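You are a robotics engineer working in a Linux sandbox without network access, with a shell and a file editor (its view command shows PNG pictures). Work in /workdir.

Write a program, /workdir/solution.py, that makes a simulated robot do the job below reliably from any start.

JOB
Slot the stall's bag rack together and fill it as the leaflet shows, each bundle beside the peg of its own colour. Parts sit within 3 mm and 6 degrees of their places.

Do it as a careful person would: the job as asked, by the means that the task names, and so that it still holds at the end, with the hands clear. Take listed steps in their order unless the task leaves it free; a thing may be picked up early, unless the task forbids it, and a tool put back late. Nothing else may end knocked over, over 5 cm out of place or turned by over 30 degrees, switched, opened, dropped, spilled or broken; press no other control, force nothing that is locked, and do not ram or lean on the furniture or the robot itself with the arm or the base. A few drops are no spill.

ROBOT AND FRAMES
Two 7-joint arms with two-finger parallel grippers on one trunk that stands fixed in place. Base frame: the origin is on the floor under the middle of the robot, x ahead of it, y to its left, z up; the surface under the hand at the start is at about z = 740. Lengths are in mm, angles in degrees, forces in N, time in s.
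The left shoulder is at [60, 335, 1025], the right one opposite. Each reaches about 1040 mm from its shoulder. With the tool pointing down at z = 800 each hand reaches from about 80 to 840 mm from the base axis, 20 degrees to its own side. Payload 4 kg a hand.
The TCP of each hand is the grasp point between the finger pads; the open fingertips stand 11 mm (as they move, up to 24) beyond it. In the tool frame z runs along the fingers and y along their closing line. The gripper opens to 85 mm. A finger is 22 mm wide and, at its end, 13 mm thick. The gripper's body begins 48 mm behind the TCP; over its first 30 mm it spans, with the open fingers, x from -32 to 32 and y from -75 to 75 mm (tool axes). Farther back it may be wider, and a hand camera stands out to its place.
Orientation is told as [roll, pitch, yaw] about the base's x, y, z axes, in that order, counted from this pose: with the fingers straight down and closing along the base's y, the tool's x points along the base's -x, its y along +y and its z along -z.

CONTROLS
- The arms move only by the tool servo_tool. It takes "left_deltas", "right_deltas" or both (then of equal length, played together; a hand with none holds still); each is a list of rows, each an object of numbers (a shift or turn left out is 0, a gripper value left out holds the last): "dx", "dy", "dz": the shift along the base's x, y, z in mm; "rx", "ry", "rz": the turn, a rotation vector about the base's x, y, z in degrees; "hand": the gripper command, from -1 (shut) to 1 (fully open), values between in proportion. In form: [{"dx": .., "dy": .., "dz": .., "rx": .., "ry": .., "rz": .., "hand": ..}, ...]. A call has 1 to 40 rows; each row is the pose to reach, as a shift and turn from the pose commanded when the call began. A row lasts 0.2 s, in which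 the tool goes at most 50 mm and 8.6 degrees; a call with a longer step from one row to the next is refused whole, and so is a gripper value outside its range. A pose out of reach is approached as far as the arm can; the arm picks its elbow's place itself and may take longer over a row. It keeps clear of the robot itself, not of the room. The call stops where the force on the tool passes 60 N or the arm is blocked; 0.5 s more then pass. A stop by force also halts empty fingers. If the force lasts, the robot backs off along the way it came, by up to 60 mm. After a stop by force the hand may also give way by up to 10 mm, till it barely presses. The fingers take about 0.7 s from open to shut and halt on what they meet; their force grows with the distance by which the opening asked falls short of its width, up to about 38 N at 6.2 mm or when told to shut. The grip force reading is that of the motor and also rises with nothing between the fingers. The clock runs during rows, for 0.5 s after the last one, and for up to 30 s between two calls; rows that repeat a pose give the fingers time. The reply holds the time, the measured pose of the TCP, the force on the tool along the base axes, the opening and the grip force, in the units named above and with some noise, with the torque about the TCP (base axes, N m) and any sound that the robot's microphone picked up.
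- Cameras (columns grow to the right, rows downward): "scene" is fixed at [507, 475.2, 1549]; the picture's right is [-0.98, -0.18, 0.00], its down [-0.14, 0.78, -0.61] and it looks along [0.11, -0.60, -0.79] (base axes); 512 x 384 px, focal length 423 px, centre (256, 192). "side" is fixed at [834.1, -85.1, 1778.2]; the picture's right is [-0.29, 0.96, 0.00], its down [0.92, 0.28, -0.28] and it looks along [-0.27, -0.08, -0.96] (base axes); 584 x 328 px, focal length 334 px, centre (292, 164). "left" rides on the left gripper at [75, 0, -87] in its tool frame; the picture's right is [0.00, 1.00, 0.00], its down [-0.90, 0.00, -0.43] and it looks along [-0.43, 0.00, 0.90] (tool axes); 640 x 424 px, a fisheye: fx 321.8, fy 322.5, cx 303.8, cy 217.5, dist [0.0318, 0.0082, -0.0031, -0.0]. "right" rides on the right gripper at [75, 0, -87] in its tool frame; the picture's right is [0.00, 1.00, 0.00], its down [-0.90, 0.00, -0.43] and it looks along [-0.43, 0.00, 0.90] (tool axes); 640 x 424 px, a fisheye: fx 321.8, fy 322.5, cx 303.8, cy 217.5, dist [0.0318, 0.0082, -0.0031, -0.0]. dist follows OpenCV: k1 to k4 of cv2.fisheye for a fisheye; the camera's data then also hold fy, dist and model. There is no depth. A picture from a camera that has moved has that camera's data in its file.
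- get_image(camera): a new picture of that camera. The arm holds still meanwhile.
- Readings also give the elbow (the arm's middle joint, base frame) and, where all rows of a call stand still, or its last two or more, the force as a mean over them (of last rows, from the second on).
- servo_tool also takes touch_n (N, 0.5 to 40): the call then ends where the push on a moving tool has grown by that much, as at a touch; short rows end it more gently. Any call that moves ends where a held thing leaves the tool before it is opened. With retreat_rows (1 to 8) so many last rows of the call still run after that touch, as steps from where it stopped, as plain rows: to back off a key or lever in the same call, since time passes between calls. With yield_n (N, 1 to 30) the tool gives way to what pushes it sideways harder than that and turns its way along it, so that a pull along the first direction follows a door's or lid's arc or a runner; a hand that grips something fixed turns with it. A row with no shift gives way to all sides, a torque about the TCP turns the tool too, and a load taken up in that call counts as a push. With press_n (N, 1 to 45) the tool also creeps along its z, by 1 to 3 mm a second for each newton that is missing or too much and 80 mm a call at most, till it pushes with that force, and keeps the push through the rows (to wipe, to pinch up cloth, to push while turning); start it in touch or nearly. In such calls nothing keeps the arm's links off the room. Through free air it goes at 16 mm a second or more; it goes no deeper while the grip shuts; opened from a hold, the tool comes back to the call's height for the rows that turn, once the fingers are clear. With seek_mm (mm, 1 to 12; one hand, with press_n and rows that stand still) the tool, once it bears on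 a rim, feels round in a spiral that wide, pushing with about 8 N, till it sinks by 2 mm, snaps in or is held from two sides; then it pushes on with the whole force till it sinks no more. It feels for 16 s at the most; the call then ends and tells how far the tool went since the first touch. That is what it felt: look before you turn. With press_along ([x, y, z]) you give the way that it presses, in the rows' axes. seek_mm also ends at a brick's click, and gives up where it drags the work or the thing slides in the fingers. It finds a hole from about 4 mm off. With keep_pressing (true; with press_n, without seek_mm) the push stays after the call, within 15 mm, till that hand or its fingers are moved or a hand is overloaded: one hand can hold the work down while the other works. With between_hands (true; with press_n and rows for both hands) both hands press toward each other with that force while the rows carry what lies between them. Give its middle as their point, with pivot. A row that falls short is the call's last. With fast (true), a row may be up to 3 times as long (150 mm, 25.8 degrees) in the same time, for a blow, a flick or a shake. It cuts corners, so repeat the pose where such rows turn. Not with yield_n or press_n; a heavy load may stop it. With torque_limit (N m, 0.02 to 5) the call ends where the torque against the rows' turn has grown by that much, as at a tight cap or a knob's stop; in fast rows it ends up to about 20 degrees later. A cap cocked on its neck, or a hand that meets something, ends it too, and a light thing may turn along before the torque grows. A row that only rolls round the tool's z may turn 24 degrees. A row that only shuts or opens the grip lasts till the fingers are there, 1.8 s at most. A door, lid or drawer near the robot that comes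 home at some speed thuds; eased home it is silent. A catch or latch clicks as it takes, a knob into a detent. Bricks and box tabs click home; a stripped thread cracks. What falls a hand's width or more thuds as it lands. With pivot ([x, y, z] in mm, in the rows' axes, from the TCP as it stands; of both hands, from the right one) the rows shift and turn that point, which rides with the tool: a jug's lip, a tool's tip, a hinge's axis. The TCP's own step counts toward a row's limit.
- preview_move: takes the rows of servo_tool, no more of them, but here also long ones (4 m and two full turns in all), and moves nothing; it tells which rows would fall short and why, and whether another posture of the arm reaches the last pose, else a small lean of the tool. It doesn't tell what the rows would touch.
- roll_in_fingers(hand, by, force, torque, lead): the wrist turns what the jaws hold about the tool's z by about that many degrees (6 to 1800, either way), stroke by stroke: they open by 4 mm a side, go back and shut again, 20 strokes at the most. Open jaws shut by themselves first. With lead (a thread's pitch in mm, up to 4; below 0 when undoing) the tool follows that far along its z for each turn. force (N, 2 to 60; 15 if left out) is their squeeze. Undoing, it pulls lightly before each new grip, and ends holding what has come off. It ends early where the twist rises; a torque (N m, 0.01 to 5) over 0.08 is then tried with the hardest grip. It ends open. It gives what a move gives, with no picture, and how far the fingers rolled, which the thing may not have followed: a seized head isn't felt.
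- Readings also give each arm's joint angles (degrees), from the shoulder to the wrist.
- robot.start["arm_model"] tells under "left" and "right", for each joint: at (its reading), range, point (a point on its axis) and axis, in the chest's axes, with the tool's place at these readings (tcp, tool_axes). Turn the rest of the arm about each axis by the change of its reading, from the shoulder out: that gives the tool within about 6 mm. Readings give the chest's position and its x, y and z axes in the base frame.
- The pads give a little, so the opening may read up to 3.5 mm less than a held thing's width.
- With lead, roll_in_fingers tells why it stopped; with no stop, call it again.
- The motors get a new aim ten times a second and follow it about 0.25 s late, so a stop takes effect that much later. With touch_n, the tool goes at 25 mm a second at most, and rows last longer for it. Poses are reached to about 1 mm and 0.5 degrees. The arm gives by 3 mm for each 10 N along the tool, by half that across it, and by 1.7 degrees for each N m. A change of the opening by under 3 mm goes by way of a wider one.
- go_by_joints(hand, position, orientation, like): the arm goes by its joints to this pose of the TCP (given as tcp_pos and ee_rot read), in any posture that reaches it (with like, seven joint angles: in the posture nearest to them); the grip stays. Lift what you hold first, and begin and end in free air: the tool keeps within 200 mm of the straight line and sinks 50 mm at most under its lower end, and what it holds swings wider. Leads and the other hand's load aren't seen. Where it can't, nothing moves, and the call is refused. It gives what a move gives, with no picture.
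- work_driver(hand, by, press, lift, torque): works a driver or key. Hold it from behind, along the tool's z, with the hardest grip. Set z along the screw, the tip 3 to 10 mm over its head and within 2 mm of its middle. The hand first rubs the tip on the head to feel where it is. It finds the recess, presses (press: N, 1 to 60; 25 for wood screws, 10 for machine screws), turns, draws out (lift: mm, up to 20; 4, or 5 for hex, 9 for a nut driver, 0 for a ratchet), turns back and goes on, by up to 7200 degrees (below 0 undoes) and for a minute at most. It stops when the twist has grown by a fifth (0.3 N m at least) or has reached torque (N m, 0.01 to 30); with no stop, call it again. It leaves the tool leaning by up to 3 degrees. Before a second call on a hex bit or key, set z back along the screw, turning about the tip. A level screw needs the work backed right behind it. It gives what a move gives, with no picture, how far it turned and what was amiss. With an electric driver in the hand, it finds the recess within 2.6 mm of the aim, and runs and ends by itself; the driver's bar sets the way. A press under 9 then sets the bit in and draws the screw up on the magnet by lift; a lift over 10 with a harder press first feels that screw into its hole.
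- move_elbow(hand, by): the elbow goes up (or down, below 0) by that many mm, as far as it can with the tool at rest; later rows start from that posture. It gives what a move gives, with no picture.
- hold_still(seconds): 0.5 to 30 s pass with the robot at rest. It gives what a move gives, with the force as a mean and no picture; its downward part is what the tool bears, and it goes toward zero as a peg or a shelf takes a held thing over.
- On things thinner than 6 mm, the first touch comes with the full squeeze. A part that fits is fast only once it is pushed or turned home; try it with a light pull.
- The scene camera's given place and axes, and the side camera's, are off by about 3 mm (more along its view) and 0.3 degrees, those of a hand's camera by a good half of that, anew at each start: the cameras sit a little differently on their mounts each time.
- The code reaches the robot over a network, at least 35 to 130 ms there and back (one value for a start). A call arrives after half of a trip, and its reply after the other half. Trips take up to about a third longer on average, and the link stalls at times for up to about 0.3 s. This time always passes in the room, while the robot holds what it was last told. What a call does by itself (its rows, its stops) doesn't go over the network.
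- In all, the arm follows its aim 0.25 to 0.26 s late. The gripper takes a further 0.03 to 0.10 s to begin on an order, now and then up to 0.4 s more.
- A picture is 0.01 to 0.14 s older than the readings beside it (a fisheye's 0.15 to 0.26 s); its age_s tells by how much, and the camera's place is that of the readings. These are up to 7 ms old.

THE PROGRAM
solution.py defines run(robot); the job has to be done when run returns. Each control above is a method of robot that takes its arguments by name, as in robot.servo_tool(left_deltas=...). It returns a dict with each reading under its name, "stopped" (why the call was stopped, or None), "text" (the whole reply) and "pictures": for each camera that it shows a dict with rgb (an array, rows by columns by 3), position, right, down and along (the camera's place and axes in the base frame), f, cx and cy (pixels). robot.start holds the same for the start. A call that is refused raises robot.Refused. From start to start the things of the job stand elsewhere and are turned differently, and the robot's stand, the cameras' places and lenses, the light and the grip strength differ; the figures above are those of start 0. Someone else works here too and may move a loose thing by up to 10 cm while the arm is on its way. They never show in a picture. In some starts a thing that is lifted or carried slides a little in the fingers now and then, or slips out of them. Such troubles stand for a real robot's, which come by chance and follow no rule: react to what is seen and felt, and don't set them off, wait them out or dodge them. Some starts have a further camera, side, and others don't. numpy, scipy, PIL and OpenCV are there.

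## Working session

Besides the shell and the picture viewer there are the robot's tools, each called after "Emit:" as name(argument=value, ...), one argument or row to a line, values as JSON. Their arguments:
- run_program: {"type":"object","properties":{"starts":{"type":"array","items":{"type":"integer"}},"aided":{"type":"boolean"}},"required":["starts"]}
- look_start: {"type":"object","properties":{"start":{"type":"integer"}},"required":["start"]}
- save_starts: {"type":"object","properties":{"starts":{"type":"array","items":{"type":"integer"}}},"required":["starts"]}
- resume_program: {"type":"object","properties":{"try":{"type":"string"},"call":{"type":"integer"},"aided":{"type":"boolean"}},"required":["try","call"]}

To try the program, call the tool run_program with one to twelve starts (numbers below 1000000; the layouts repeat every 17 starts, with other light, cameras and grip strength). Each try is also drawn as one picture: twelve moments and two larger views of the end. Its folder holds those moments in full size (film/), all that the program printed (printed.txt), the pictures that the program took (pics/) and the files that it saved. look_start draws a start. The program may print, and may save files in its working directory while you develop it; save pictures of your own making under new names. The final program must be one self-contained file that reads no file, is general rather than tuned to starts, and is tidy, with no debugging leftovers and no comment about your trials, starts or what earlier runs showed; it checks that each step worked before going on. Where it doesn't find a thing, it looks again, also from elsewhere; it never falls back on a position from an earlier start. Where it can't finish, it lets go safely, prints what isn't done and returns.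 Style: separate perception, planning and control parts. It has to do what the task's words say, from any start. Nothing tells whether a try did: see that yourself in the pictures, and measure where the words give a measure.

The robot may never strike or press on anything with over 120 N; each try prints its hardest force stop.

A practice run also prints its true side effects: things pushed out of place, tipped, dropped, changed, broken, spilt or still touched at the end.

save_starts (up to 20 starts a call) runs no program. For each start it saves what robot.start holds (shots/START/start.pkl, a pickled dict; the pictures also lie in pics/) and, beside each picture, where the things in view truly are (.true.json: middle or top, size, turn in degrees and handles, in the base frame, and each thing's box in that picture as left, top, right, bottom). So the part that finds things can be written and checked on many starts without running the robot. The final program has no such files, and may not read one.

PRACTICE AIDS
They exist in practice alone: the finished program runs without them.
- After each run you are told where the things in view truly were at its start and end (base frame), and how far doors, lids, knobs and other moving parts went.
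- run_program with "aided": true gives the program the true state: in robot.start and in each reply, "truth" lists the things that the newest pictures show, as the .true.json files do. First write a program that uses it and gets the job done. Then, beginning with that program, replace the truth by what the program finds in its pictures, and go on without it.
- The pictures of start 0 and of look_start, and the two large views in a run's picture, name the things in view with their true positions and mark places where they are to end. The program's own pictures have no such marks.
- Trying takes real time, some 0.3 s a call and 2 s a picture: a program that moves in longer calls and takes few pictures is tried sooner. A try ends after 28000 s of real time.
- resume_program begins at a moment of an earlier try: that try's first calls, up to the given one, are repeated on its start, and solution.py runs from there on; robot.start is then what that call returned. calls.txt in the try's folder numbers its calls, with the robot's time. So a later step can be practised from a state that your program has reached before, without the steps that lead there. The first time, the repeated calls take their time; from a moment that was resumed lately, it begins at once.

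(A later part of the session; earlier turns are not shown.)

```bash
cd /workdir; cat src/55_plan.py
```

```text
def route(arm, start, goal, body, obstacles, other_arm, spin):
    """A way up, across and down that keeps the body (boxes in the tool frame) clear, as three legs."""
    ends = np.array([start, goal])
    clear_ends, apart = body.gaps(ends, obstacles), min(40.0, arm.gaps(ends[:1], body, other_arm)[0] - 5)
    reach, strain = length(body.corners()[:, :2]).max(), min(0.0, arm.margin(start, strict=False) - 1)
    best, best_slack = None, -4.0
    for height in np.arange(min(start[2, 3], goal[2, 3]), 1140, 15.0):
        a, b = (shift(z=max(height - end[2, 3], 0)) @ end for end in ends)
        across = arm.between(a, b, np.linspace(0, 1, 41), spin)
        legs = [arm.pulled_in(leg) for leg in (line(start, a, 8), across, line(b, goal, 8))]
        path = np.concatenate(legs)
        needed = np.full(len(path), 24.0)
        for end, clear in zip(ends, clear_ends):
            strayed = length(place_of(path - end)[:, :2]) + reach * length(path[:, :3, 0] - end[:3, 0])
            needed = np.minimum(needed, clear - 1 + 0.4 * strayed)
        slack = (body.gaps(path, obstacles) - needed).min()
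        if (slack > best_slack and arm.margin(path[8:-8], strict=False).min() > strain
                and arm.gaps(path, body, other_arm).min() > apart):
            best, best_slack = legs, slack
            if slack >= 0:
                break
    return best


def eyes_round(target, away, slopes):
    """Points on rings above a target, at some angles from the vertical."""
    return np.array([apply(level(*target, azimuth) @ turn(Y, slope), away * Z)
                     for slope in slopes for azimuth in range(0, 360, 20)])


def poses_seeing(eye, target):
    """Tool poses that put the hand's camera at an eye point, with the target in view and clear of the fingers."""
    toward = swing(-Z, target - eye)
    turns = (Rotation.from_rotvec(np.repeat([[0.0], [0.35], [0.7], [1.0]], 18, 0) * toward, degrees=True)
             * Rotation.from_rotvec(np.tile(np.arange(0, 360, 20), 4)[:, None] * Z, degrees=True))
    poses = np.tile(np.eye(4), (len(turns), 1, 1))
    poses[:, :3, :3] = turns.as_matrix() @ DOWN[:3, :3]
    poses[:, :3, 3] = eye - poses[:, :3, :3] @ place_of(CAMERA_MOUNT)
    return poses[in_view(poses, target)]


def in_view(tools, target):
    cameras = tools @ CAMERA_MOUNT
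    right, down, along = np.einsum('ni,nij->jn', target - place_of(cameras), cameras[:, :3, :3])
    return (abs(right) < 0.5 * along) & (down > -0.42 * along) & (down < 0.03 * along)


def insight(shape, pose, eye, blockers, freedoms):
    """How firmly the edges that an eye sees pin down some of a thing's six freedoms (an information matrix)."""
    lines = shape.edges(apply(inv(pose), eye))
    lines = lines[~blockers.hide(eye, apply(pose, lines[:, :3]))]
    sight = lines[:, :3] - apply(inv(pose), eye)
    normals = np.cross(unit(sight), lines[:, 3:]) * (300 / length(sight))[:, None]
    rows = np.c_[normals, np.cross(lines[:, :3], normals) / shape.size.max() * 2][:, freedoms]
    return rows.T @ rows


# ======================================================================================================
# Planning: grasps and moves
# ======================================================================================================

def pinch(x, z, tilt=0.0, yaw=0.0, skew=0.0):
    """The tool's axes at a point of a part; with no turns it comes from above and closes along the part's y."""
    return shift(x, 0, z) @ turn(Z, yaw) @ turn(X, skew) @ turn(Y, tilt) @ DOWN


def usual(grasp):
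    """Whether a grasp is from above, square and near the middle, as it takes to press a part home."""
    x, _, z = apply(grasp, PAD_DEPTH * Z)
    return grasp[2, 2] < -0.55 and abs(grasp[2, 1]) < 0.07 and abs(x) < 50 and z > 0


class Grasps:
    """Ways to hold a kind of part at one width, as tool poses in its frame, and the turns that leave it the same.

    Each choice is a pinch, how far the fingertips go beyond it, and a cost.
    """

    def __init__(self, width, openings, play, choices, turns=(0, 180), rescue=False):
        self.width, self.openings, self.play, self.rescue = width, openings, play, rescue
        self.poses = np.array([pose @ shift(z=bite - finger_reach(width)) for pose, bite, _ in choices])
        self.costs = np.array([cost for _, _, cost in choices], float)
        self.symmetries = np.array([turn(Z, degrees) for degrees in turns])

    def only(self, pose, width):
        """The one grasp by which a part is held."""
        held = copy.copy(self)
        held.poses, held.costs, held.width = pose[None], np.zeros(1), width
        return held


def plate_grasps(shape, offsets):
    """Grasps on the top edge, best near the first offset, where the camera also sees the plate's end."""
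    thickness, top = shape.size[1], shape.size[2] / 2
    return Grasps(thickness, (22.0, 30.0), 10.0,
                  [(pinch(x, top - depth, tilt), 12, 0.04 * abs(x - offsets[0]) + abs(tilt - 2) / 12 + (24 - depth) / 3)
                   for x in offsets for depth in (24, 14, 12, 9, 6) for tilt in (0, -10, 10, -20, 20, -30, 30, -40, 40, 50)])


GRASPS = {
    SIDE: plate_grasps(SIDE, (-24, 0, 24)),
    WALL: plate_grasps(WALL, (-22, 0, 22)),
    SIGN: plate_grasps(SIGN, (-20, 0, 20, 40)),
    POST: Grasps(16.0, (28.0, 36.0), 10.0,
                 [(pinch(0, z, tilt, yaw), 12, 0.07 * abs(tilt) + (z - 44) / 3)
                  for z in (44, 54) for yaw in (0, 90) for tilt in range(-40, 51, 10)]),
    BUNDLE: Grasps(34.0, (41.0, 46.0, 54.0, 68.0), 6.0,
                   [(pinch(x, 57.5 - depth, tilt), 6, 0.06 * abs(x) + 0.08 * abs(tilt) + 0.75 * (28 - depth))
                    for x in (0, -20, 20, -40, 40) for tilt in (0, -12, 12, -24, 24, 36) for depth in (16, 22, 28)]),
    PEG: Grasps(19.0, (26.0, 32.0), 7.0,
                [(pinch(side * x, z, side * tilt), bite, cost) for side in (1, -1) for x, z, tilt, bite, cost in (
                    (0, 4, 0, 10, 0), (0, 4, 6, 10, 0), (0, 4, 10, 9, 0.2), (0, 3, 15, 8, 0.5), (4.5, 4, 0, 10, 0.7),
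                    (4.5, 4, 5, 10, 0.7), (5.5, 5, -2.5, 9, 1.5), (0, 1, 30, 4, 2), (0, -0.4, 45, 1, 3),
                    (0, 2.4, 60, 3.5, 3), (0, 3, 75, 5.5, 2), (0, 0, 90, 8, 1), (0, 5, 90, 8, 2), (0, -5, 90, 8, 2),
                    (0, -3, 105, 5.5, 2), (0, -2.4, 120, 3.5, 3), (0, 0.4, 135, 1, 3))], range(0, 360, 15))}


def all_round(width, openings, choices):
    """Grasps on a box, repeated on its opposite sides."""
    flips = [np.eye(4), *(turn(axis, 180) for axis in (X, Y, Z))]
    choices = [(flip @ pose, bite, cost) for flip in flips for pose, bite, cost in choices]
    return Grasps(width, openings, 10.0, choices, (0,), rescue=True)


def edge_grasps(shape, openings, depths, skews=(0,)):
    """Grasps across a flat thing's thickness, anywhere round its edge."""
    end, _, top = shape.size / 2
    spots = [(x, top, 0) for x in np.linspace(14 - end, end - 14, 9)] + [(end, z, 90) for z in (14 - top, 0, top - 14)]
    return all_round(shape.size[1], openings, [
        (shift(x, 0, z) @ turn(Y, side) @ pinch(0, 10 - depth, tilt, skew=skew), 10,
         0.03 * abs(x) + 0.05 * abs(tilt) + 0.3 * abs(skew) + 0.4 * (depths[0] - depth))
        for x, z, side in spots for depth in depths for tilt in (0, -25, 25, -50, 50) for skew in skews
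        if not skew or (abs(x) < 40 and abs(tilt) < 30)])


def face_grasps(shape):
    """Grasps across a plate's height, for one that lies on its face; the shallow ones keep the fingers off the table."""
    _, thickness, height = shape.size
    return all_round(height, (height + 9, 84.0), [
        (turn(X, 90) @ pinch(x, thickness / 2, tilt, skew=skew),
         thickness + beyond - 11 * np.sin(np.radians(abs(tilt))) + height / 2 * np.sin(np.radians(abs(skew))),
         4 + 0.03 * abs(x) + 0.25 * abs(tilt) + 0.4 * abs(skew) - 0.5 * beyond)
        for x in (-88, -76, -38, -20, 20, 38, 76, 88) for beyond in (-1, 7)
        for tilt, skew in ((0, 0), (-12, 0), (12, 0), (-24, 0), (24, 0), (0, -12), (0, 12))])


def post_grasps():
    """Grasps anywhere along a post; the shallow ones keep the fingers off the table that it lies on."""
    tilts = (0, 25, 45, 68, 90)
    bites = [(tilt, 0, 12) for tilt in tilts] + [(90, roll, 3) for roll in (-25, -12, 12, 25)]
    bites += [(tilt, 0, (7 - 11 * np.cos(np.radians(tilt))) / np.sin(np.radians(tilt))) for tilt in tilts[2:]]
    return all_round(16.0, (26.0, 36.0), [
        (pinch(0, z, side * tilt, yaw + roll), bite, 0.02 * abs(z - 30) + 0.3 * (12 - bite) + 0.2 * abs(roll))
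        for tilt, roll, bite in bites for side in (1, -1) for z in (66, 58, 44, 30, 10) for yaw in (0, 90)])


def peg_grasps(width, openings, choices):
    """Grasps on a peg from any side, each given by its height along the peg, its tilt, its bite and its cost."""
    return Grasps(width, openings, 7.0, [(pinch(0, z, side * tilt), bite, cost) for z, tilt, bite, cost in choices
                                         for side in (1, -1)], range(0, 360, 15), rescue=True)


def by_stem(part, grasp):
    return part.shape is PEG and apply(grasp, PAD_DEPTH * Z)[2] < -PEG.HALF


def snatches(peg, rack):
    """Grasps from above on a peg at a pose, with the fingers turned any way; as they shut they turn it to suit them."""
    axis, choices = peg[:3, 2], {}
    stances = [(0, 0, aside) for aside in np.arange(-9, 10, 1.5)] + [
        (*lean, aside) for lean in ((-15, 0), (15, 0), (-30, 0), (30, 0), (0, -15), (0, 15)) for aside in (0, -5, 5)]
    for yaw, (tilt, skew, aside), bite in itertools.product(yaw_of(rack) + np.arange(0, 360, 15), stances, (7, 2)):
        tool = shift(*place_of(peg)) @ turn(Z, yaw) @ pinch(aside, 0, tilt, skew=skew)
        along = tool[:3, 1] @ axis
        across = np.sqrt(max(1 - along ** 2, 0))
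        ends = np.outer((1, -1), (PEG.HALF * abs(along) + PEG.RADIUS * across, PEG.STEM_RADIUS * across)) + (0, PEG.TIP * along)
        cost = np.ptp(ends) / 5 + (abs(tilt) + 2 * abs(skew)) / 15 + abs(aside) / 3 + (7 - bite) / 2
        choices.setdefault(4 * round(np.ptp(ends) / 4) + 8.0, []).append(
            (inv(peg) @ tool @ shift(y=(ends.max() + ends.min()) / 2), bite, cost))
    return [Grasps(0.0, (opening,), 10.0, some, (0,), rescue=True) for opening, some in choices.items()]


def nudges(shape, pose, way, others, drag):
    """Clear poses of the shut fingers just behind a part that is to go some way, or just above it to drag it."""
    body, hand = shape.boxes.at(pose), gripper_boxes(0, APPROACH)
    tips, toward = gripper_boxes(0).near(20 * Z, 5), -Z if drag else way
    leans = np.array([turn(lean) @ turn(Z, yaw) @ DOWN @ shift(z=-finger_reach(0)) for yaw in range(0, 360, 90)
                      for lean in (0 * X, -15 * X, 15 * X, -30 * X, 30 * X, -20 * Y, 15 * Y)])
    offsets = ((0, 6), (0, -6, 6), (2, 5)) if drag else ((-20, -14, -4), (0, -7, 7, -14, 14), (-8, -4, -1, 2, 5))
    spots = []
    for aim in apply(pose, np.outer((0, -0.38, 0.38), shape.size * (shape.size == shape.size.max()))):
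        if shape is not PEG and length(np.cross(aim - place_of(pose), toward)) > 45 or not spots:
            touch = aim - 300 * toward * (1 - body.entries(aim - 300 * toward, aim[None])[0])
            spots += [level(*touch, np.degrees(np.arctan2(way[1], way[0]))) @ shift(*by) for by in itertools.product(*offsets)]
    starts = (np.array(spots)[:, None] @ leans).reshape(-1, 4, 4)
    starts = starts[tips.gaps(shift(*(7 if drag else RUN_UP) * toward) @ starts, body, 0.0) < -min(shape.size.min() / 2, 3.5)]
    for boxes in (tips, hand):
        starts = starts[boxes.gaps(starts, body + others, 2.0) > 1]
    return starts[::len(starts) // 120 + 1]


# Grasps for parts that have fallen, or that the usual ones do not reach.
RESCUES = {shape: [edge_grasps(shape, (16.0, 24.0), (22, 13)), face_grasps(shape)] for shape in (SIDE, WALL, SIGN)}
RESCUES |= {BUNDLE: [edge_grasps(BUNDLE, (41.0, 46.0, 54.0, 68.0), (28, 18), (0, -12, 12, -21, 21))],
            POST: [post_grasps()]}
STEM_GRASPS = peg_grasps(8.0, (18.0, 26.0), ((-24, 90, 8, 0), (-27, 75, 7, 3), (-25, 105, 7, 1), (-25, 120, 6, 1),
                                             (-23, 150, 5, 1), (-22, 180, 8, 0), (-22, 180, 5, 2)))
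RESCUES[PEG] = [STEM_GRASPS, peg_grasps(19.0, (26.0, 32.0), ((5, 90, 8, 0), (1, 90, 8, 1), (10, 90, 8, 2), (4, 75, 5.5, 1),
                                                            (3, 60, 3.5, 2), (3, 105, 5.5, 2), (4, 30, 5, 2), (4, 0, 9, 0)))]

# Poses in mid-air, above the rack, among which one is sought where both hands can hold a part.
MEETINGS = (np.array([level(x, 0, TABLE + z, yaw) @ turn(X, lean) for x in (440, 520, 600) for z in (260, 320)
                      for yaw in (0, -25, 25, -50, 50) for lean in (0, -25, 25)])[:, None]
            @ np.array([turn(Y, roll) for roll in range(0, 360, 15)])).reshape(-1, 4, 4)
APPROACH, MEETING_APPROACH, RUN_UP = 70.0, 130.0, 14.0


def clearance_cost(gaps):
    return np.where(gaps > 0, 10 / np.maximum(gaps, 1.5) - 1 + 12 * np.maximum(1.5 - gaps, 0), np.inf)


@dataclass
class Option:
    """One end of a move: the part's pose as gripped (in the frame of its place), the opening and any drop."""
    local: np.ndarray
    opening: float
    drop: float


@dataclass
class Move:
    """A part's way to its next place; with no pick it is held already, with no target it is only taken up."""
    part: Part
    arm: Arm
    grasp: np.ndarray
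    width: float
    cost: float
    pick: Option = None
    target: Place = None
    put: Option = None
    offer: np.ndarray = None          # the other hand's pose, if the part is taken from it
    slide: np.ndarray = None          # the fingers' way, if the part is not gripped but slid along
    drag: bool = False                # they then press on its top, and do not push from behind


def cheapest(moves):
    return min((move for move in moves if np.isfinite(move.cost)), key=lambda move: move.cost, default=None)


def cost_of(chain):
    return sum(move.cost + 12 for move in chain) if chain else np.inf


class Planner:
    """Chooses hands, grasps and stops on the way for the scene as it is known."""
    MOST_TRIES = 12

    def __init__(self, scene, arms):
        self.scene, self.arms = scene, arms
        self.failures = {(part, arm): [] for part in scene.parts for arm in arms}
        self.blocked = []             # tool poses on the way to which the hand has met something

    def failed(self, move):
        self.failures[move.part, move.arm].append(move)

    def tries(self, part):
        return sum(len(self.failures[part, arm]) for arm in self.arms)

    def wear(self, part, arm, poses):
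        """A cost for grasps near those that have failed, so that the next try is made another way."""
        changes = [poses - move.grasp for move in self.failures[part, arm]]
        return sum(4 * np.exp(-(length(place_of(change)) / 25) ** 2 - (length(change[:, :3, 2]) / 0.4) ** 2)
                   for change in changes)

    def variants(self, part, place, picking):
< truncated lines 278-430 >
... a held part may be taken to, as lists of places, best first."""
        return [[seat] for seat in self.seats(part) if part in self.scene.due()], self.stops_for(part)[::-1]

    def onward(self, part, arm, grasp, width, regrip=False, places=None):
        """Where a held part can go: to its seat, to a stop, or to either of them by way of the other hand."""
        held = GRASPS[part.shape].only(grasp, width)
        seats, stops = places or self.destinations(part)
        to_seat, to_stop = (self.set_down, seats), (self.set_down, stops)
        by_hand = (self.hand_over, seats + stops)
        if by_stem(part, grasp):
            ways = [by_hand]
        elif part.shape is PEG:
            ways = [to_seat, to_stop][::-1 if regrip else 1] + [(self.lend, seats + stops)]
        elif regrip or not usual(grasp):
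            ways = [to_stop, by_hand, to_seat] if regrip or part.shape is BUNDLE else [by_hand, to_stop, to_seat]
        else:
            ways = [to_seat, to_stop, by_hand] if part.shape is BUNDLE else [to_seat, (self.hand_over, seats), to_stop, by_hand]
        return next((move for way, choices in ways for places in choices if (move := way(part, arm, held, places))), None)

    def set_down(self, part, arm, held, places):
        """The best move of a held part to one of some places, but for those where that has failed twice."""
        failed = [move.target for move in self.failures[part, arm] if move.target and not move.pick]
        found = [(*self.options(part, place, arm, False, grasps=held), place) for place in places
                 if sum(distance(place.local, target.local) < 1 for target in failed) < 2]
        return cheapest(Move(part, arm, held.poses[0], held.width, costs[0], None, place, puts[0])
                        for costs, puts, place in found)

    def other(self, arm):
        return self.arms[arm is self.arms[0]]

    def takings(self, part, giver, held, grasps, extra):
        """The other arm's best ways to take a held part over in mid-air, as moves and the numbers of their grasps."""
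        taker, opening = self.other(giver), grasps.openings[-1]
        giving = (gripper_boxes(held.width) + gripper_boxes(held.width + held.play, APPROACH)).at(held.poses[0])
        costs = np.tile(extra + grasps.costs + self.wear(part, taker, grasps.poses), len(grasps.symmetries))
        tools, live = (grasps.symmetries[:, None] @ grasps.poses).reshape(-1, 4, 4), np.isfinite(costs)
        gaps = np.minimum(gripper_boxes(opening, MEETING_APPROACH).gaps(tools[live], giving, 30.0),
                          gripper_boxes(opening).gaps(tools[live] @ shift(z=-MEETING_APPROACH), giving, 80.0) - 40)
        costs[live] += clearance_cost((gaps - 5) / 2.5) + 3 * abs(tools[live, :3, 1] @ held.poses[0, :3, 1])
        for index in np.argsort(costs)[:8]:
            if np.isfinite(costs[index]) and (pose := self.meeting(giver, held.poses[0], taker, tools[index])) is not None:
                turned, g = divmod(index, len(grasps.poses))
                yield Move(part, taker, grasps.poses[g], grasps.width, costs[index] + 22,
                           Option(pose @ grasps.symmetries[turned], opening, 0.0), offer=pose @ held.poses[0]), g

    @lru_cache(64)
    def puts(self, part, place, arm):
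        return self.options(part, place, arm, False)

    def hand_over(self, part, giver, held, places):
        """The other arm's move that takes a held part over and brings it to one of some places."""
        found = [self.puts(part, place, self.other(giver)) for place in places]
        put_costs = np.array([costs for costs, _ in found])
        for move, g in self.takings(part, giver, held, GRASPS[part.shape], put_costs.min(0)) if places else ():
            best = put_costs[:, g].argmin()
            move.target, move.put = places[best], found[best][1][g]
            return move
        return None

    def lend(self, peg, giver, held, places):
        """The other arm's move that holds a peg by its stem, so that the giver can take it anew to one of some places."""
        for move, _ in self.takings(peg, giver, held, STEM_GRASPS, 0):
            back = self.hand_over(peg, move.arm, STEM_GRASPS.only(move.grasp, move.width), places)
            move.cost += back.cost if back else np.inf
            return cheapest([move])
        return None

    def meeting(self, giver, giving, taker, taking):
        """A pose for a part in mid-air at which both arms reach their grasps on it; None if there is none."""
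        across = apply(giving, -giver.hand * Z) - apply(taking, -taker.hand * Z)
        poses = MEETINGS @ turn(swing(giver.sign * across, Y)) @ shift(*-place_of(giving + taking) / 2)
        merits = np.min([arm.margin(poses @ grasp @ shift(z=-back)) for arm, grasp in ((giver, giving), (taker, taking))
                         for back in (0, MEETING_APPROACH)], 0)
        merits = np.where(merits > 12, np.minimum(merits, 70), -np.inf)
        merits -= 40 * np.maximum((poses @ giving)[:, 2, 2], (poses @ taking)[:, 2, 2])
        body = gripper_boxes(85, APPROACH).at(giving) + gripper_boxes(85, MEETING_APPROACH).at(taking)
        best = np.argsort(-merits)[:200]
        best = best[np.isfinite(merits[best]) & (body.gaps(poses[best], self.scene.obstacles(), 60.0) > 45)]
        return poses[best[0]] if len(best) and length(across) > 230 else None

    def free_places(self, part, yaws):
        """For each arm and yaw, the two nearest places where a part can stand on the table and is in nothing's way."""
        scene = self.scene
        points, room = scene.table
        here = place_of(scene.pose(part.place) if part.place else scene.frames['rack'])
        busy = [PEG.boxes.at(scene.pose(peg.place)) for peg in scene.all(PEG) if peg.place]
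        busy += [scene.FIXTURES[name].boxes.at(scene.frames[name]) for name in ('rack', 'stand') if name in scene.frames]
        obstacles = scene.boxes([part]) + sum(busy, Boxes()).grown(65)
        spots = points[(room > 30) & (points[:, :2] % 10 == 0).all(1)]
        spots = spots[np.argsort(length(spots - here))]
        found = []
        for yaw, arm in itertools.product(yaws, self.arms):
            poses = np.tile(level(0, 0, part.shape.size[2] / 2, yaw), (len(spots), 1, 1))
            poses[:, :3, 3] += spots
            above = np.tile(turn(Z, 180) @ DOWN, (len(spots), 1, 1))
            above[:, :3, 3] = spots + 140 * Z
            poses = poses[arm.margin(above) > 0]
            poses = poses[scene.room_at(apply(poses, part.shape.boxes.corners())).min(1) > 12]
            poses = poses[part.shape.boxes.gaps(poses, obstacles, 80.0) > (50 if part.shape is POST else 28)]
            for _ in range(2):
                found += [Place('table', pose) for pose in poses[:1]]
                poses = poses[(length(place_of(poses)[:, None] - place_of(poses[:1])) > 70).all(1)]
        return found

    def last_resort(self, arm, part, grip, width):
        """A tool pose that lays a held part on the roomiest bit of table within reach; a peg is laid on its side."""
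        points, room = self.scene.table
        things, body = self.scene.boxes(), part.shape.boxes.at(grip) + gripper_boxes(width)
        lean = 50 * (part.shape is PEG and abs(grip[2, 2]) > 0.7)
        poses = np.tile(turn(Z, 180) @ DOWN @ turn(Y, lean), (len(points), 1, 1))
        poses[:, :3, 3] = points - [*apply(poses[0], place_of(grip))[:2], apply(poses[0], body.corners())[:, 2].min()]
        margins = np.minimum(arm.margin(poses), arm.margin(shift(z=100) @ poses))
        merits = np.minimum(np.minimum(room, things.distances(points).min(1)), 170) + 10 * np.minimum(margins - 20, 0)
        best = np.argsort(-merits)[:900:3]
        return poses[best[np.argmax(merits[best] + 5 * np.minimum(body.gaps(poses[best], things, 25.0), 25))]]

    def stops_for(self, part):
        """Where a part can be set down to be gripped anew, as lists in the order in which it would pass them."""
        scene = self.scene
        if part.shape is PEG:
            return [scene.vacant([Place('bar', shift(x, 0, PEG.HALF), SOCKET_DEPTH) for x in BAR_HOLES])]
        if part.shape is BUNDLE:
            bare = not any(other.seat or scene.on_rack(other) for other in scene.parts if other is not part)
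            on_base = [Place('rack', level(0, y, BUNDLE.size[2] / 2)) for y in (-50, 0)]
            return [on_base if bare else [], self.free_places(part, (0, 90))]
        if part.shape is POST:
            sockets = [Place('bar', post_in_bar(np.eye(4), x), SOCKET_DEPTH) for x in BAR_POSTS]
            return [scene.vacant(sockets, part) or self.free_places(part, (0,))]
        height, depth = STAND_FLOOR + part.shape.size[2] / 2, STAND.size[2] - STAND_FLOOR
        slots = STAND_SLOTS if part.shape is SIGN else STAND_SLOTS[1:-1]      # one of the end slots is narrower
        return [scene.vacant([Place('stand', shift(0, y, height), depth) for y in slots], part)]

    def chain(self, part, stops):
        """The moves that bring a part to one of the last stops, led by any that clear bundles or posts out of its way."""
        def near(shape, places):
            spots = np.reshape([place_of(self.scene.pose(place)) for place in places], (-1, 3))
            return [other for other in self.scene.all(shape) if other is not part and other.place and not other.seat
                    and shape.boxes.at(self.scene.pose(other.place)).distances(spots).min(initial=np.inf) < 110]

        best = self.moves(part, stops)
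        if cost_of(best) < 32 * len(best or ()):
            return best
        loose = near(BUNDLE, [part.place]) + near(POST, [part.place, *stops[-1][:1]])
        aside = {other: self.moves(other, self.stops_for(other)) for other in loose}
        for count in (1, 2, 3):
            for blockers in itertools.combinations([other for other in loose if aside[other]], count):
                clearing = [move for other in blockers for move in aside[other]]
                if cost_of(clearing) + 12 < cost_of(best) and (rest := self.moves(part, stops, blockers)):
                    best = min(best, clearing + rest, key=cost_of)
        return best

    def seats(self, part):
        """A part's open seats that nothing lies on; the farthest is to be filled first, so as not to hide the others."""
        scene = self.scene
        strays = scene.boxes([part, *scene.FIXTURES, *(other for other in scene.parts if other.seat)])
        seats = [seat for seat in scene.open_seats(part)
                 if part.shape.boxes.gaps(shift(z=seat.depth / 2)[None] @ scene.pose(seat), strays)[0] > -2]
        return sorted(seats, key=lambda seat: -round(scene.pose(seat)[0, 3] / 30))

    def to_seat(self, part):
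        seats = self.seats(part)
        return self.chain(part, [*self.stops_for(part), seats[:1]]) if seats else None

    def to_stop(self, part):
        return self.chain(part, self.stops_for(part))

    def next_move(self):
        """What to do next, by the leaflet's order; None if there is no way on.

        Fallen things are first taken up and stray ones taken off the rack, and lying pegs are stood in the bar while
        the bare base still leaves room to turn them.
        """
        scene = self.scene
        loose = [part for part in scene.parts if part.place and not part.seat and self.tries(part) < self.MOST_TRIES]
        todo = [part for part in loose if part in scene.due()]
        on_rack = [part for part in loose if scene.on_rack(part)]
        strays = [part for part in loose if part.place.awry or (part in on_rack and part not in todo)]
        lying = [part for part in loose if part.shape is PEG and scene.pose(part.place)[2, 2] < 0.9
                 and self.tries(part) < 3 and not any(other.seat for other in scene.parts)]
        ready = [part for part in todo if part not in strays]
        for plan, parts in [(self.to_stop, strays), (self.to_stop, lying),
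                            (self.to_seat, [part for part in ready if part in on_rack]), (self.shove, on_rack),
                            *((self.to_seat, [part]) for part in ready if part.shape is BUNDLE),
                            (self.to_seat, ready), (self.shove, todo), (self.shove, strays)]:
            if chain := min(map(plan, parts), key=cost_of, default=None):
                return chain[0]
        return None

    def lookouts(self, hands, eyes, spot):
        """Poses that see a spot from one of some eye points, best first, for hands given with their arms and poses."""
        obstacles = self.scene.obstacles() + Boxes.spanning((0, 1500, -1500, 1500, TABLE, TABLE + 150))
        target, found = np.r_[spot[:2], TABLE + 50], []
        for (hand, arm, present), eye in itertools.product(hands, eyes):
            poses = poses_seeing(eye, target)
            poses = poses[arm.margin(poses) > 15]
            poses = poses[gripper_boxes(85).gaps(poses, obstacles, 40.0) > 30]
            if len(poses):
                effort = (length(place_of(poses - present)) / 1500 + length((poses - present)[:, :3, 0]) / 8
                          + np.maximum(60 - arm.margin(poses), 0) / 200 - arm.sign * spot[1] / 500
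                          + length(eye - eyes.mean(0)) / 300)
                found.append((effort.min(), hand, poses[effort.argmin()]))
        return [(hand, pose) for _, hand, pose in sorted(found, key=lambda entry: entry[0])]

    def watchposts(self, arm, present, part, pose, tool, working):
        """Poses from which an idle hand's camera adds most to the working hand's own view of a part, best first."""
        blockers = self.scene.boxes([part]) + working
        target = place_of(pose) - 0.3 * part.shape.size[2] * Z
        freedoms = sliding_freedoms(inv(tool) @ pose)
        own = insight(part.shape, pose, place_of(tool @ CAMERA_MOUNT), blockers, freedoms) + 0.05 * np.eye(freedoms.sum())
        obstacles = self.scene.obstacles() + Boxes.spanning((0, 1500, -1500, 1500, TABLE, TABLE + 110))
        swept = sum((working.at(shift(z=z)) for z in (-110, -55, 15)), Boxes())
        body, found = gripper_boxes(85), []
        choices = [poses_seeing(eye, target) for eye in eyes_round(target, 320, (30, 45, 58))]
        for poses in [present[None][in_view(present[None], target)], *choices]:
            poses = poses[arm.margin(poses) > 20]
            poses = poses[body.gaps(poses, obstacles, 40.0) > 30]
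            poses = poses[arm.gaps(poses, body, swept) > 50]
            if len(poses):
                seen = insight(part.shape, pose, place_of(poses[0] @ CAMERA_MOUNT), blockers, freedoms)
                effort = (length(place_of(poses - present)) / 1500 + length((poses - present)[:, :3, 0]) / 8
                          + np.maximum(60 - arm.margin(poses), 0) / 200)
                merit = np.log(np.linalg.eigvalsh(own + seen)[0]) - effort.min() + 0.3 * (effort.min() < 0.02)
                found.append((merit, poses[effort.argmin()]))
        return [pose for _, pose in sorted(found, key=lambda entry: -entry[0])]
```

```bash
cd /workdir; cat src/70_job.py
```

```text
# ======================================================================================================
# The job
# ======================================================================================================

class Job:
    HOVERS = (50.0, 16.0)             # how far above its first possible contact a held part is looked at
    LEFT_STOPS = ((-80, 250, 90), (100, 250, 90), (60, 230, 180), (0, 300, 270))
    RIGHT_STOPS = ((0, -60, 90), (-130, -350, 90), (0, -350, 90), (130, -350, 90), (120, -300, 180), (100, -230, 270),
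                   (-80, -230, 270))
    LAST_STOPS = ((-30, -130, 270), (30, -60, 180), (-30, 40, 90))
    MOST_STEPS, MOST_TROUBLES = 80, 7

    def __init__(self, robot):
        self.robot = robot
        self.hands = self.left, self.right = Hand(robot, 'left'), Hand(robot, 'right')
        self.left.other, self.right.other = self.right, self.left
        self.scene = Scene()
        self.observer = Observer(self.scene)
        self.planner = Planner(self.scene, [self.left.arm, self.right.arm])
        self.surveys = 0
        self.stale = False            # whether the table is to be looked over as soon as the hands are empty

    def hand_of(self, arm):
        return self.left if arm is self.left.arm else self.right

    # ---- getting about

    def way(self, hand, goal, opening=None):
        """The legs of a clear way to a pose, direct or round by the hand's own side; None if there is none."""
        arm, other = hand.arm, hand.other
        room = hand.body(opening), self.scene.obstacles(), other.boxes() + other.load().at(other.pose)
        goal = arm.pulled_in(goal)
        if legs := route(arm, hand.pose, goal, *room, hand.spin):
            return legs
        back = route(arm, arm.parked(), goal, *room, None)
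        out = back and route(arm, hand.pose, arm.parked(), *room, hand.spin)
        return out and out + back

    def park(self, hand):
        """Send a hand aside; it goes by its joints if it finds no plain way, or if it is empty and its shoulder wound up."""
        legs = self.way(hand, hand.arm.parked())
        if not (legs and hand.follow(legs)) or (hand.wound_up and not hand.part):
            hand.rise(max(TABLE + 290 - hand.pose[2, 3], 0))
            hand.swing_to(hand.arm.parked())

    def travel(self, hand, goal, opening=None):
        """Take a hand to a pose by a clear way, sending the other hand aside if need be."""
        if hand.wound_up and not hand.part:
            self.park(hand)
        other, legs = hand.other, self.way(hand, goal, opening)
        crossing = hand.arm.sign * (goal[1, 3] - other.pose[1, 3]) < 0
        if legs is None or crossing and not other.part:
            self.park(other)
            legs = self.way(hand, goal, opening)
        if legs is None and not self.way(hand, hand.arm.parked()):
            self.park(hand)
            legs = self.way(hand, goal, opening)
        if legs is None:
            raise Setback(f'no clear way for the {hand.side} hand')
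        arrived = hand.follow(legs, opening)
        self.check_grip(hand)
        if not arrived:
            raise Setback(f'the {hand.side} hand fell short')

    def check_grip(self, hand):
        if hand.part and not hand.holds(hand.span):
            part, hand.part = hand.part, None
            self.scene.lose(part, hand.pose @ hand.grip)
            print('LOST', part, 'width', hand.width, 'at', place_of(hand.pose).round())  # DBG
            raise Lost(f'the {part} slipped out')

    # ---- looking

    def fixed_shots(self, pictures):
        arms = self.left.boxes() + self.right.boxes()
        return [Shot(picture, arms) for name, picture in pictures.items() if name not in ('left', 'right')]

    def tour(self, hand, centre, stops):
        """Pictures from above, at stops given as x and y from a centre, and yaw; a blocked stop is left out."""
        shots = []
        for x, y, yaw in stops:
            goal = level(centre[0] + x, centre[1] + y, TABLE + 250 + 130 * bool(hand.part), yaw) @ DOWN
            while hand.arm.margin(goal) < 10 and goal[0, 3] > 400:
                goal = shift(-10) @ goal
            with contextlib.suppress(Setback):
                self.travel(hand, goal, None if hand.part else 85.0)
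                shots.append(hand.look())
        return shots

    def first_look(self):
        """Locate the hands' cameras on their mounts; returns the pictures of the start."""
        pictures = self.robot.start['pictures']
        for hand in self.hands:
            mount = camera_mount(pictures[hand.side], hand.pose)
            hand.mount = hand.mount if mount is None else mount
        shots = [hand.shot_of(pictures[hand.side]) for hand in self.hands] + self.fixed_shots(pictures)
        self.observer.find_rack(shots)
        return shots

    def survey(self, others):
        """Look over the whole table, each time from slightly other places, and find anew all that is not seated."""
        scene, observer = self.scene, self.observer
        for hand in self.hands:
            if hand.pose[2, 3] < TABLE + 220:
                hand.rise(TABLE + 240 - hand.pose[2, 3])
        centre = place_of(scene.middle()) + apply(turn(Z, 137 * self.surveys), 30 * X) * bool(self.surveys)
        shots = self.tour(self.left, centre, self.LEFT_STOPS) + self.tour(self.right, centre, self.RIGHT_STOPS)
        self.surveys, self.stale = self.surveys + 1, False
        if not observer.find_rack(shots):
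            raise Lost('the base is not to be seen')
        observer.recheck(shots)
        observer.find_missing(shots)
        print('missing', [str(part) for part in scene.parts if not part.place], list(scene.frames))  # DBG
        for part in scene.parts:
            if not part.place and not part.held:
                self.search(part, shots)
        scene.table = table_map([*shots, *others], scene.boxes())

    def inspect(self):
        """Look over the finished rack; tells whether all that can work loose still sits as it should."""
        shots = self.observer.tie(self.tour(self.right, place_of(self.scene.middle()), self.LAST_STOPS))
        for part in self.scene.parts:
            if part.shape in (SIDE, WALL) or self.observer.check_place(part, part.seat, shots, 0.6):
                continue
            if not self.observer.confirm(part, shots):
                self.scene.lose(part)
                raise Lost(f'the {part} is no longer in its place')
        return not self.scene.due()

    def search(self, part, shots):
        """Look from all round for a part that the survey has not found standing."""
        observer = self.observer
        shots = observer.tie(shots)
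        guess = observer.locate_fallen(part, shots)
        for pose in (guess and guess.pose, part.last):
            if pose is not None and not part.place:
                closer = observer.tie(self.circle(place_of(pose)))
                observer.find_fallen(part, shots, closer)
        print('FOUND', part, part.place and (place_of(self.scene.pose(part.place)).round(), self.scene.pose(part.place)[2, :3].round(2), part.place.frame, part.place.awry, round(part.place.depth)))  # DBG

    def circle(self, spot):
        """Pictures of a place on the table from all round."""
        shots = []
        hands = [hand for hand in self.hands if not hand.part]
        for eyes in np.split(eyes_round(np.r_[spot[:2], TABLE + 50], 330, (30,)), 6):
            for hand, pose in self.planner.lookouts([(hand, hand.arm, hand.pose) for hand in hands], eyes, spot)[:4]:
                try:
                    self.travel(hand, pose, 85.0)
                except Setback:
                    continue
                shots.append(hand.look())
                break
        return shots

    def watch(self, hand):
        """Bring the other hand to where it sees the part that this one holds; tells whether there is such a place."""
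        watcher = hand.other
        if watcher.wound_up:
            self.park(watcher)
        posts = self.planner.watchposts(watcher.arm, watcher.pose, hand.part, hand.pose @ hand.grip, hand.pose, hand.boxes())
        for post in posts[:6]:
            if distance(post, watcher.pose) < 0.01 and watcher.width > 80:
                return True
            if legs := self.way(watcher, post, 85.0):
                return watcher.follow(legs, 85.0)
        return False

    def look_at(self, hand, target, watched):
        """Pictures of a place from the working hand and the watching one, tied to the place's fixture."""
        shots = [hand.look()] + ([hand.other.look()] if watched else [])
        if target.frame == 'table':
            return shots
        tied = self.observer.register(target.frame, shots, hand.load().at(hand.pose).grown(1.0))
        if not tied:
            raise Lost(f'the {target.frame} is not where it was')
        return tied

    # ---- one move

    def reach_for(self, hand, move, way_out):
        """Bring the open fingers round a part, looking at it on the way; returns the part's pose as gripped."""
        scene, part = self.scene, move.part
        planned = scene.pose(part.place)
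        tool = scene.frames[part.place.frame] @ move.pick.local @ move.grasp
        height = max(45.0, TABLE + BUNDLE.size[2] + 40 - tool[2, 3]) if move.target else APPROACH
        self.travel(hand, shift(*height * way_out) @ tool, move.pick.opening)
        for above in (35.0, 0.0) if height > 75 else (0.0,):
            if not self.observer.confirm(part, [hand.look()]):
                scene.lose(part)
                raise Lost(f'the {part} is not where it was')
            goal = scene.pose(part.place) @ inv(planned) @ tool
            if distance(goal, tool) > 6 or length(untwist(inv(tool) @ goal)[3:]) > 12:
                raise Setback(f'the {part} has moved')
            hand.glide(shift(*(place_of(hand.pose - goal) @ way_out - 3) * way_out) @ goal)
            stop = shift(*above * way_out) @ goal
            if move.target:
                clear = hand.feel(stop, 5.0) or distance(hand.pose, stop) < 4.5
            else:
                clear = self.sound(hand, stop, finger_reach(move.width) - finger_reach(move.pick.opening))
            if not clear:
                self.planner.blocked.append(goal)
                hand.feel(shift(*40 * way_out) @ hand.pose, 15.0)
                raise Lost(f'the fingers met something on their way to the {part}')
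        return goal @ inv(move.grasp)

    def sound(self, hand, goal, growth):
        """Go to a pose where the fingertips, which grow longer as they shut, will just clear what the part lies on."""
        if hand.feel(goal @ shift(z=-6), 4.0):
            hand.advance(growth + 9, 3.0, 2.0)
        print('   sounded', untwist(inv(goal) @ hand.pose).round(1), round(growth, 1))  # DBG
        hand.advance(-growth - 0.5)
        return distance(hand.pose, goal) < 4

    def pick(self, hand, move):
        """Grip a part and lift it clear."""
        part = move.part
        way_out = Z if move.target else -(self.scene.frames[part.place.frame] @ move.pick.local @ move.grasp)[:3, 2]
        gripped, depth = self.reach_for(hand, move, way_out), part.place.depth
        hand.shut()
        print('   width', hand.width)  # DBG
        fits = hand.holds(move.width, 3.0 if move.target or part.shape is PEG else 10.0)
        if fits or part.shape is PEG and hand.width > 5:
            hand.take(part, move.grasp, move.width if fits else 2 * PEG.STEM_RADIUS, gripped)
            free = hand.rise(depth + 10, 20.0) or (not move.target and hand.advance(-30.0, 20.0))
            if free and not move.target:
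                hand.rise(90.0)
            self.check_grip(hand)
            if free:
                return None if fits else self.lay_down(hand)
            hand.part = None
            self.scene.lose(part, gripped)
        hand.open(move.pick.opening)
        hand.feel(shift(*50 * way_out) @ hand.pose, 15.0)
        raise Lost(f'the {part} could not be lifted')

    def examine(self, hand):
        """See how a part is held that was not gripped in the usual way, or that may have shifted since."""
        watched = self.watch(hand)
        if not watched:
            x, y, z = place_of(self.scene.middle()) + 330 * Z - place_of(hand.pose)
            self.travel(hand, shift(min(x, 0), y + 60 * hand.arm.sign, z) @ hand.pose)
            watched = self.watch(hand)
        shots = [hand.look()] + ([hand.other.look()] if watched else [])
        hand.grip = self.observer.examine(hand.part, hand.pose, hand.grip, shots)

    def take_over(self, hand, move):
        """Take a part from the other hand in mid-air."""
        giver, part = hand.other, move.part
        turned = inv(giver.grip) @ inv(move.offer) @ move.pick.local
        ready = move.pick.local @ move.grasp @ shift(z=-MEETING_APPROACH)
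        self.travel(giver, move.offer)
        self.travel(hand, ready, move.pick.opening)
        self.travel(giver, move.offer)
        if distance(hand.pose, ready) > 15:
            raise Setback('the hands found no way to meet')
        grip = self.observer.in_hand(part, giver.pose, giver.grip, [giver.look(), hand.look()])
        giver.grip = giver.grip if grip is None else grip
        gripped = giver.pose @ giver.grip @ turned
        goal = gripped @ move.grasp
        if hand.glide(goal @ shift(z=-50)) and hand.feel(goal, 4.0):
            hand.shut()
        print('   taken', hand.width, untwist(inv(goal) @ hand.pose).round(1), hand.reading('wrist_force'))  # DBG
        if not hand.holds(move.width, 3.0):
            hand.open(move.pick.opening)
            hand.glide(goal @ shift(z=-MEETING_APPROACH))
            self.check_grip(giver)
            raise Setback(f'the {part} could not be handed over')
        giver.open(giver.width + 14)
        giver.part = None
        hand.take(part, move.grasp, move.width, gripped)
        giver.advance(-APPROACH)
        giver.glide(giver.pose @ shift(z=APPROACH - MEETING_APPROACH))
        self.check_grip(hand)

    def sight(self, hand, target, option, watched):
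        """Measure the held part and its place; returns the tool's pose with the part in it, and whether it was seen."""
        shots = self.look_at(hand, target, watched)
        grip = self.observer.in_hand(hand.part, hand.pose, hand.grip, shots)
        hand.grip = hand.grip if grip is None else grip
        return self.scene.frames[target.frame] @ option.local @ inv(hand.grip), grip is not None

    def align(self, hand, target, option, height, watched):
        """Bring the held part to a height over its place, by sight; returns the tool's pose with the part in it."""
        goal = self.scene.frames[target.frame] @ option.local @ inv(hand.grip)
        for _ in range(3):
            hand.feel(shift(z=height) @ goal, 8.0)
            self.check_grip(hand)
            before, (goal, _) = goal, self.sight(hand, target, option, watched)
            change = untwist(inv(before) @ goal)
            print('   change', change.round(1))  # DBG
            if length(change[:3]) < 4 and length(change[3:]) < 1.5:
                break
        return goal

    def lower(self, hand, goal, target, option):
        """Lower the held part to a tool pose, feeling for the way in where it bears early; tells whether it got there."""
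        def short():
            return hand.pose[2, 3] - goal[2, 3]

        hand.feel(shift(z=max(target.depth, option.drop) + 6) @ goal, 6.0)
        if option.drop:
            return hand.feel(shift(z=option.drop) @ goal, 5.0, 3.0)
        hand.feel(shift(z=-12) @ goal, 5.0, 3.0)
        for _ in range(2):
            self.check_grip(hand)
            before = short()
            print('   short', round(short(), 1), (place_of(hand.pose) - place_of(goal)).round(1))  # DBG
            if before < 2.5 or not target.depth:
                break
            hand.seek(3.0)
            print('   sought', round(short(), 1), (place_of(hand.pose) - place_of(goal)).round(1))  # DBG
            if short() > before - 2:
                break
        return short() < 6.5

    def put(self, hand, target, option):
        """Set the held part into a place, let go of it and check where it rests."""
        scene, part = self.scene, hand.part
        high, low = max(target.depth, option.drop) + np.array(self.HOVERS)
        self.travel(hand, shift(z=high) @ scene.frames[target.frame] @ option.local @ inv(hand.grip))
        watched = self.watch(hand)
        for attempt in range(4):
            if attempt != 1:
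                self.align(hand, target, option, high, watched)
            goal = self.align(hand, target, option, low, watched)
            if self.lower(hand, goal, target, option):
                goal, seen = self.sight(hand, target, option, watched)
                error = untwist(inv(shift(z=option.drop) @ goal @ hand.grip) @ hand.pose @ hand.grip)
                print('   home', seen, error.round(1))  # DBG
                if not target.depth or (length(error[:2]) < 5 and abs(error[2]) < 6.5 and length(error[3:]) < 5):
                    break
            hand.rise(low - (hand.pose[2, 3] - goal[2, 3]), 25.0)
            self.check_grip(hand)
        else:
            self.stale = True
            raise Setback(f'the {part} does not go in')
        if part.shape is not BUNDLE:
            hand.feel(shift(z=-15) @ hand.pose, 9.0, 2.5)
        hand.open(option.opening)
        place = Place(target.frame, option.local, target.depth)
        hand.part, part.held, part.place = None, False, place
        hand.rise(45.0)
        if not self.observer.check_place(part, place, self.look_at(hand, target, watched)):
            scene.lose(part)
            raise Lost(f'the {part} is not where it was put')
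        if part.place is not place and target.frame != 'table':
            raise Setback(f'the {part} does not sit right')

    def lay_down(self, hand):
        """Lay a held part that can go nowhere else on the bare table, however it hangs."""
        part, goal = hand.part, self.planner.last_resort(hand.arm, hand.part, hand.grip, hand.width)
        self.travel(hand, shift(z=25) @ goal)
        hand.feel(shift(z=-15) @ goal, 4.0)
        hand.open(min(hand.width + 20, 85))
        hand.part = None
        self.scene.lose(part, hand.pose @ hand.grip)
        hand.rise(80.0)
        raise Lost(f'the {part} had to be laid down')

    def shove(self, hand, move):
        """Slide a fallen part along with the shut fingers."""
        scene, part = self.scene, move.part
        planned = scene.pose(part.place)
        self.travel(hand, planned @ move.grasp @ shift(z=-APPROACH), 0.0)
        self.observer.confirm(part, [hand.look()])
        start = shift(*place_of(scene.pose(part.place) - planned)) @ planned @ move.grasp
        hand.glide(start @ shift(z=3 - APPROACH))
        scene.lose(part)
        if self.sound(hand, start, 1.0) or move.drag:
            if move.drag:
                hand.glide(shift(z=-6) @ hand.pose)
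                print('   pressing', hand.reading('wrist_force'))  # DBG
            hand.feel(shift(*move.slide) @ hand.pose, 8.0)
            part.last = shift(*place_of(hand.pose - start)[:2]) @ part.last
            print('   shoved', place_of(hand.pose - start).round(), move.slide.round(), move.drag, hand.reading('wrist_force'))  # DBG
            hand.feel(shift(*-8 * unit(move.slide) * (not move.drag) + 8 * Z * move.drag) @ hand.pose, 8.0)
        hand.advance(-APPROACH)
        raise Lost(f'the {part} had to be slid along')

    def make(self, move):
        hand = self.hand_of(move.arm)
        print('MOVE', move.part, hand.side, 'pick' * bool(move.pick), 'offer' * (move.offer is not None), move.target and (move.target.frame, place_of(move.target.local).round().tolist(), move.put.drop), 'pad', apply(move.grasp, 14 * Z).round(), move.grasp[:3, 2].round(1), round(move.cost), 't', self.left.readings['t'])  # DBG
        try:
            if move.slide is not None:
                self.shove(hand, move)
            elif move.offer is not None:
                self.take_over(hand, move)
            elif move.pick:
                self.pick(hand, move)
            if move.target:
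                self.put(hand, move.target, move.put)
        except Setback:
            self.planner.failed(move)
            raise

    # ---- the steps

    def step(self, troubles):
        """Make one move: on with a part that is held, or else the next that the leaflet asks for."""
        for hand in self.hands:
            if hand.part:
                move = None
                if len(troubles) < 4:
                    self.examine(hand)
                    self.check_grip(hand)
                    regrip = bool(troubles) and not isinstance(troubles[-1], Lost)
                    move = self.planner.onward(hand.part, hand.arm, inv(hand.grip), max(hand.span, hand.width), regrip)
                return self.make(move) if move else self.lay_down(hand)
        move = self.planner.next_move()
        if move is None:
            raise Lost(f'no way was found to bring the {self.scene.due()[0]} into the rack')
        return self.make(move)

    def debug_hook(self):  # DBG
        pass  # DBG

    def work(self):
        """Go through the leaflet's steps, one move at a time; troubles are the setbacks since the last good move."""
        troubles = []
        for _ in range(self.MOST_STEPS):
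            try:
                lost = bool(troubles) and isinstance(troubles[-1], Lost)
                if lost or not self.surveys or self.stale and not any(hand.part for hand in self.hands):
                    self.survey([] if self.surveys else self.first_look())
                    self.debug_hook()  # DBG
                if not self.scene.due() and self.inspect():
                    return
                self.step(troubles)
                troubles = []
            except (Setback, self.robot.Refused) as setback:
                troubles.append(setback)
                print('Setback:', setback)
                if len(troubles) > self.MOST_TROUBLES:
                    return

    def finish(self):
        """Let go of anything still held, take the hands clear, and tell how the job stands."""
        for hand in self.hands:
            with contextlib.suppress(Setback, self.robot.Refused):
                if hand.part:
                    self.lay_down(hand)
            with contextlib.suppress(Setback, self.robot.Refused):
                self.park(hand)
        left = [str(part) for part in self.scene.parts if not part.seat]
        print(f'Not done; not in the rack: {", ".join(left)}.' if left else 'Done: the rack is built and filled.')


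def run(robot):
    job = Job(robot)
    try:
        job.work()
    finally:
        job.finish()
```

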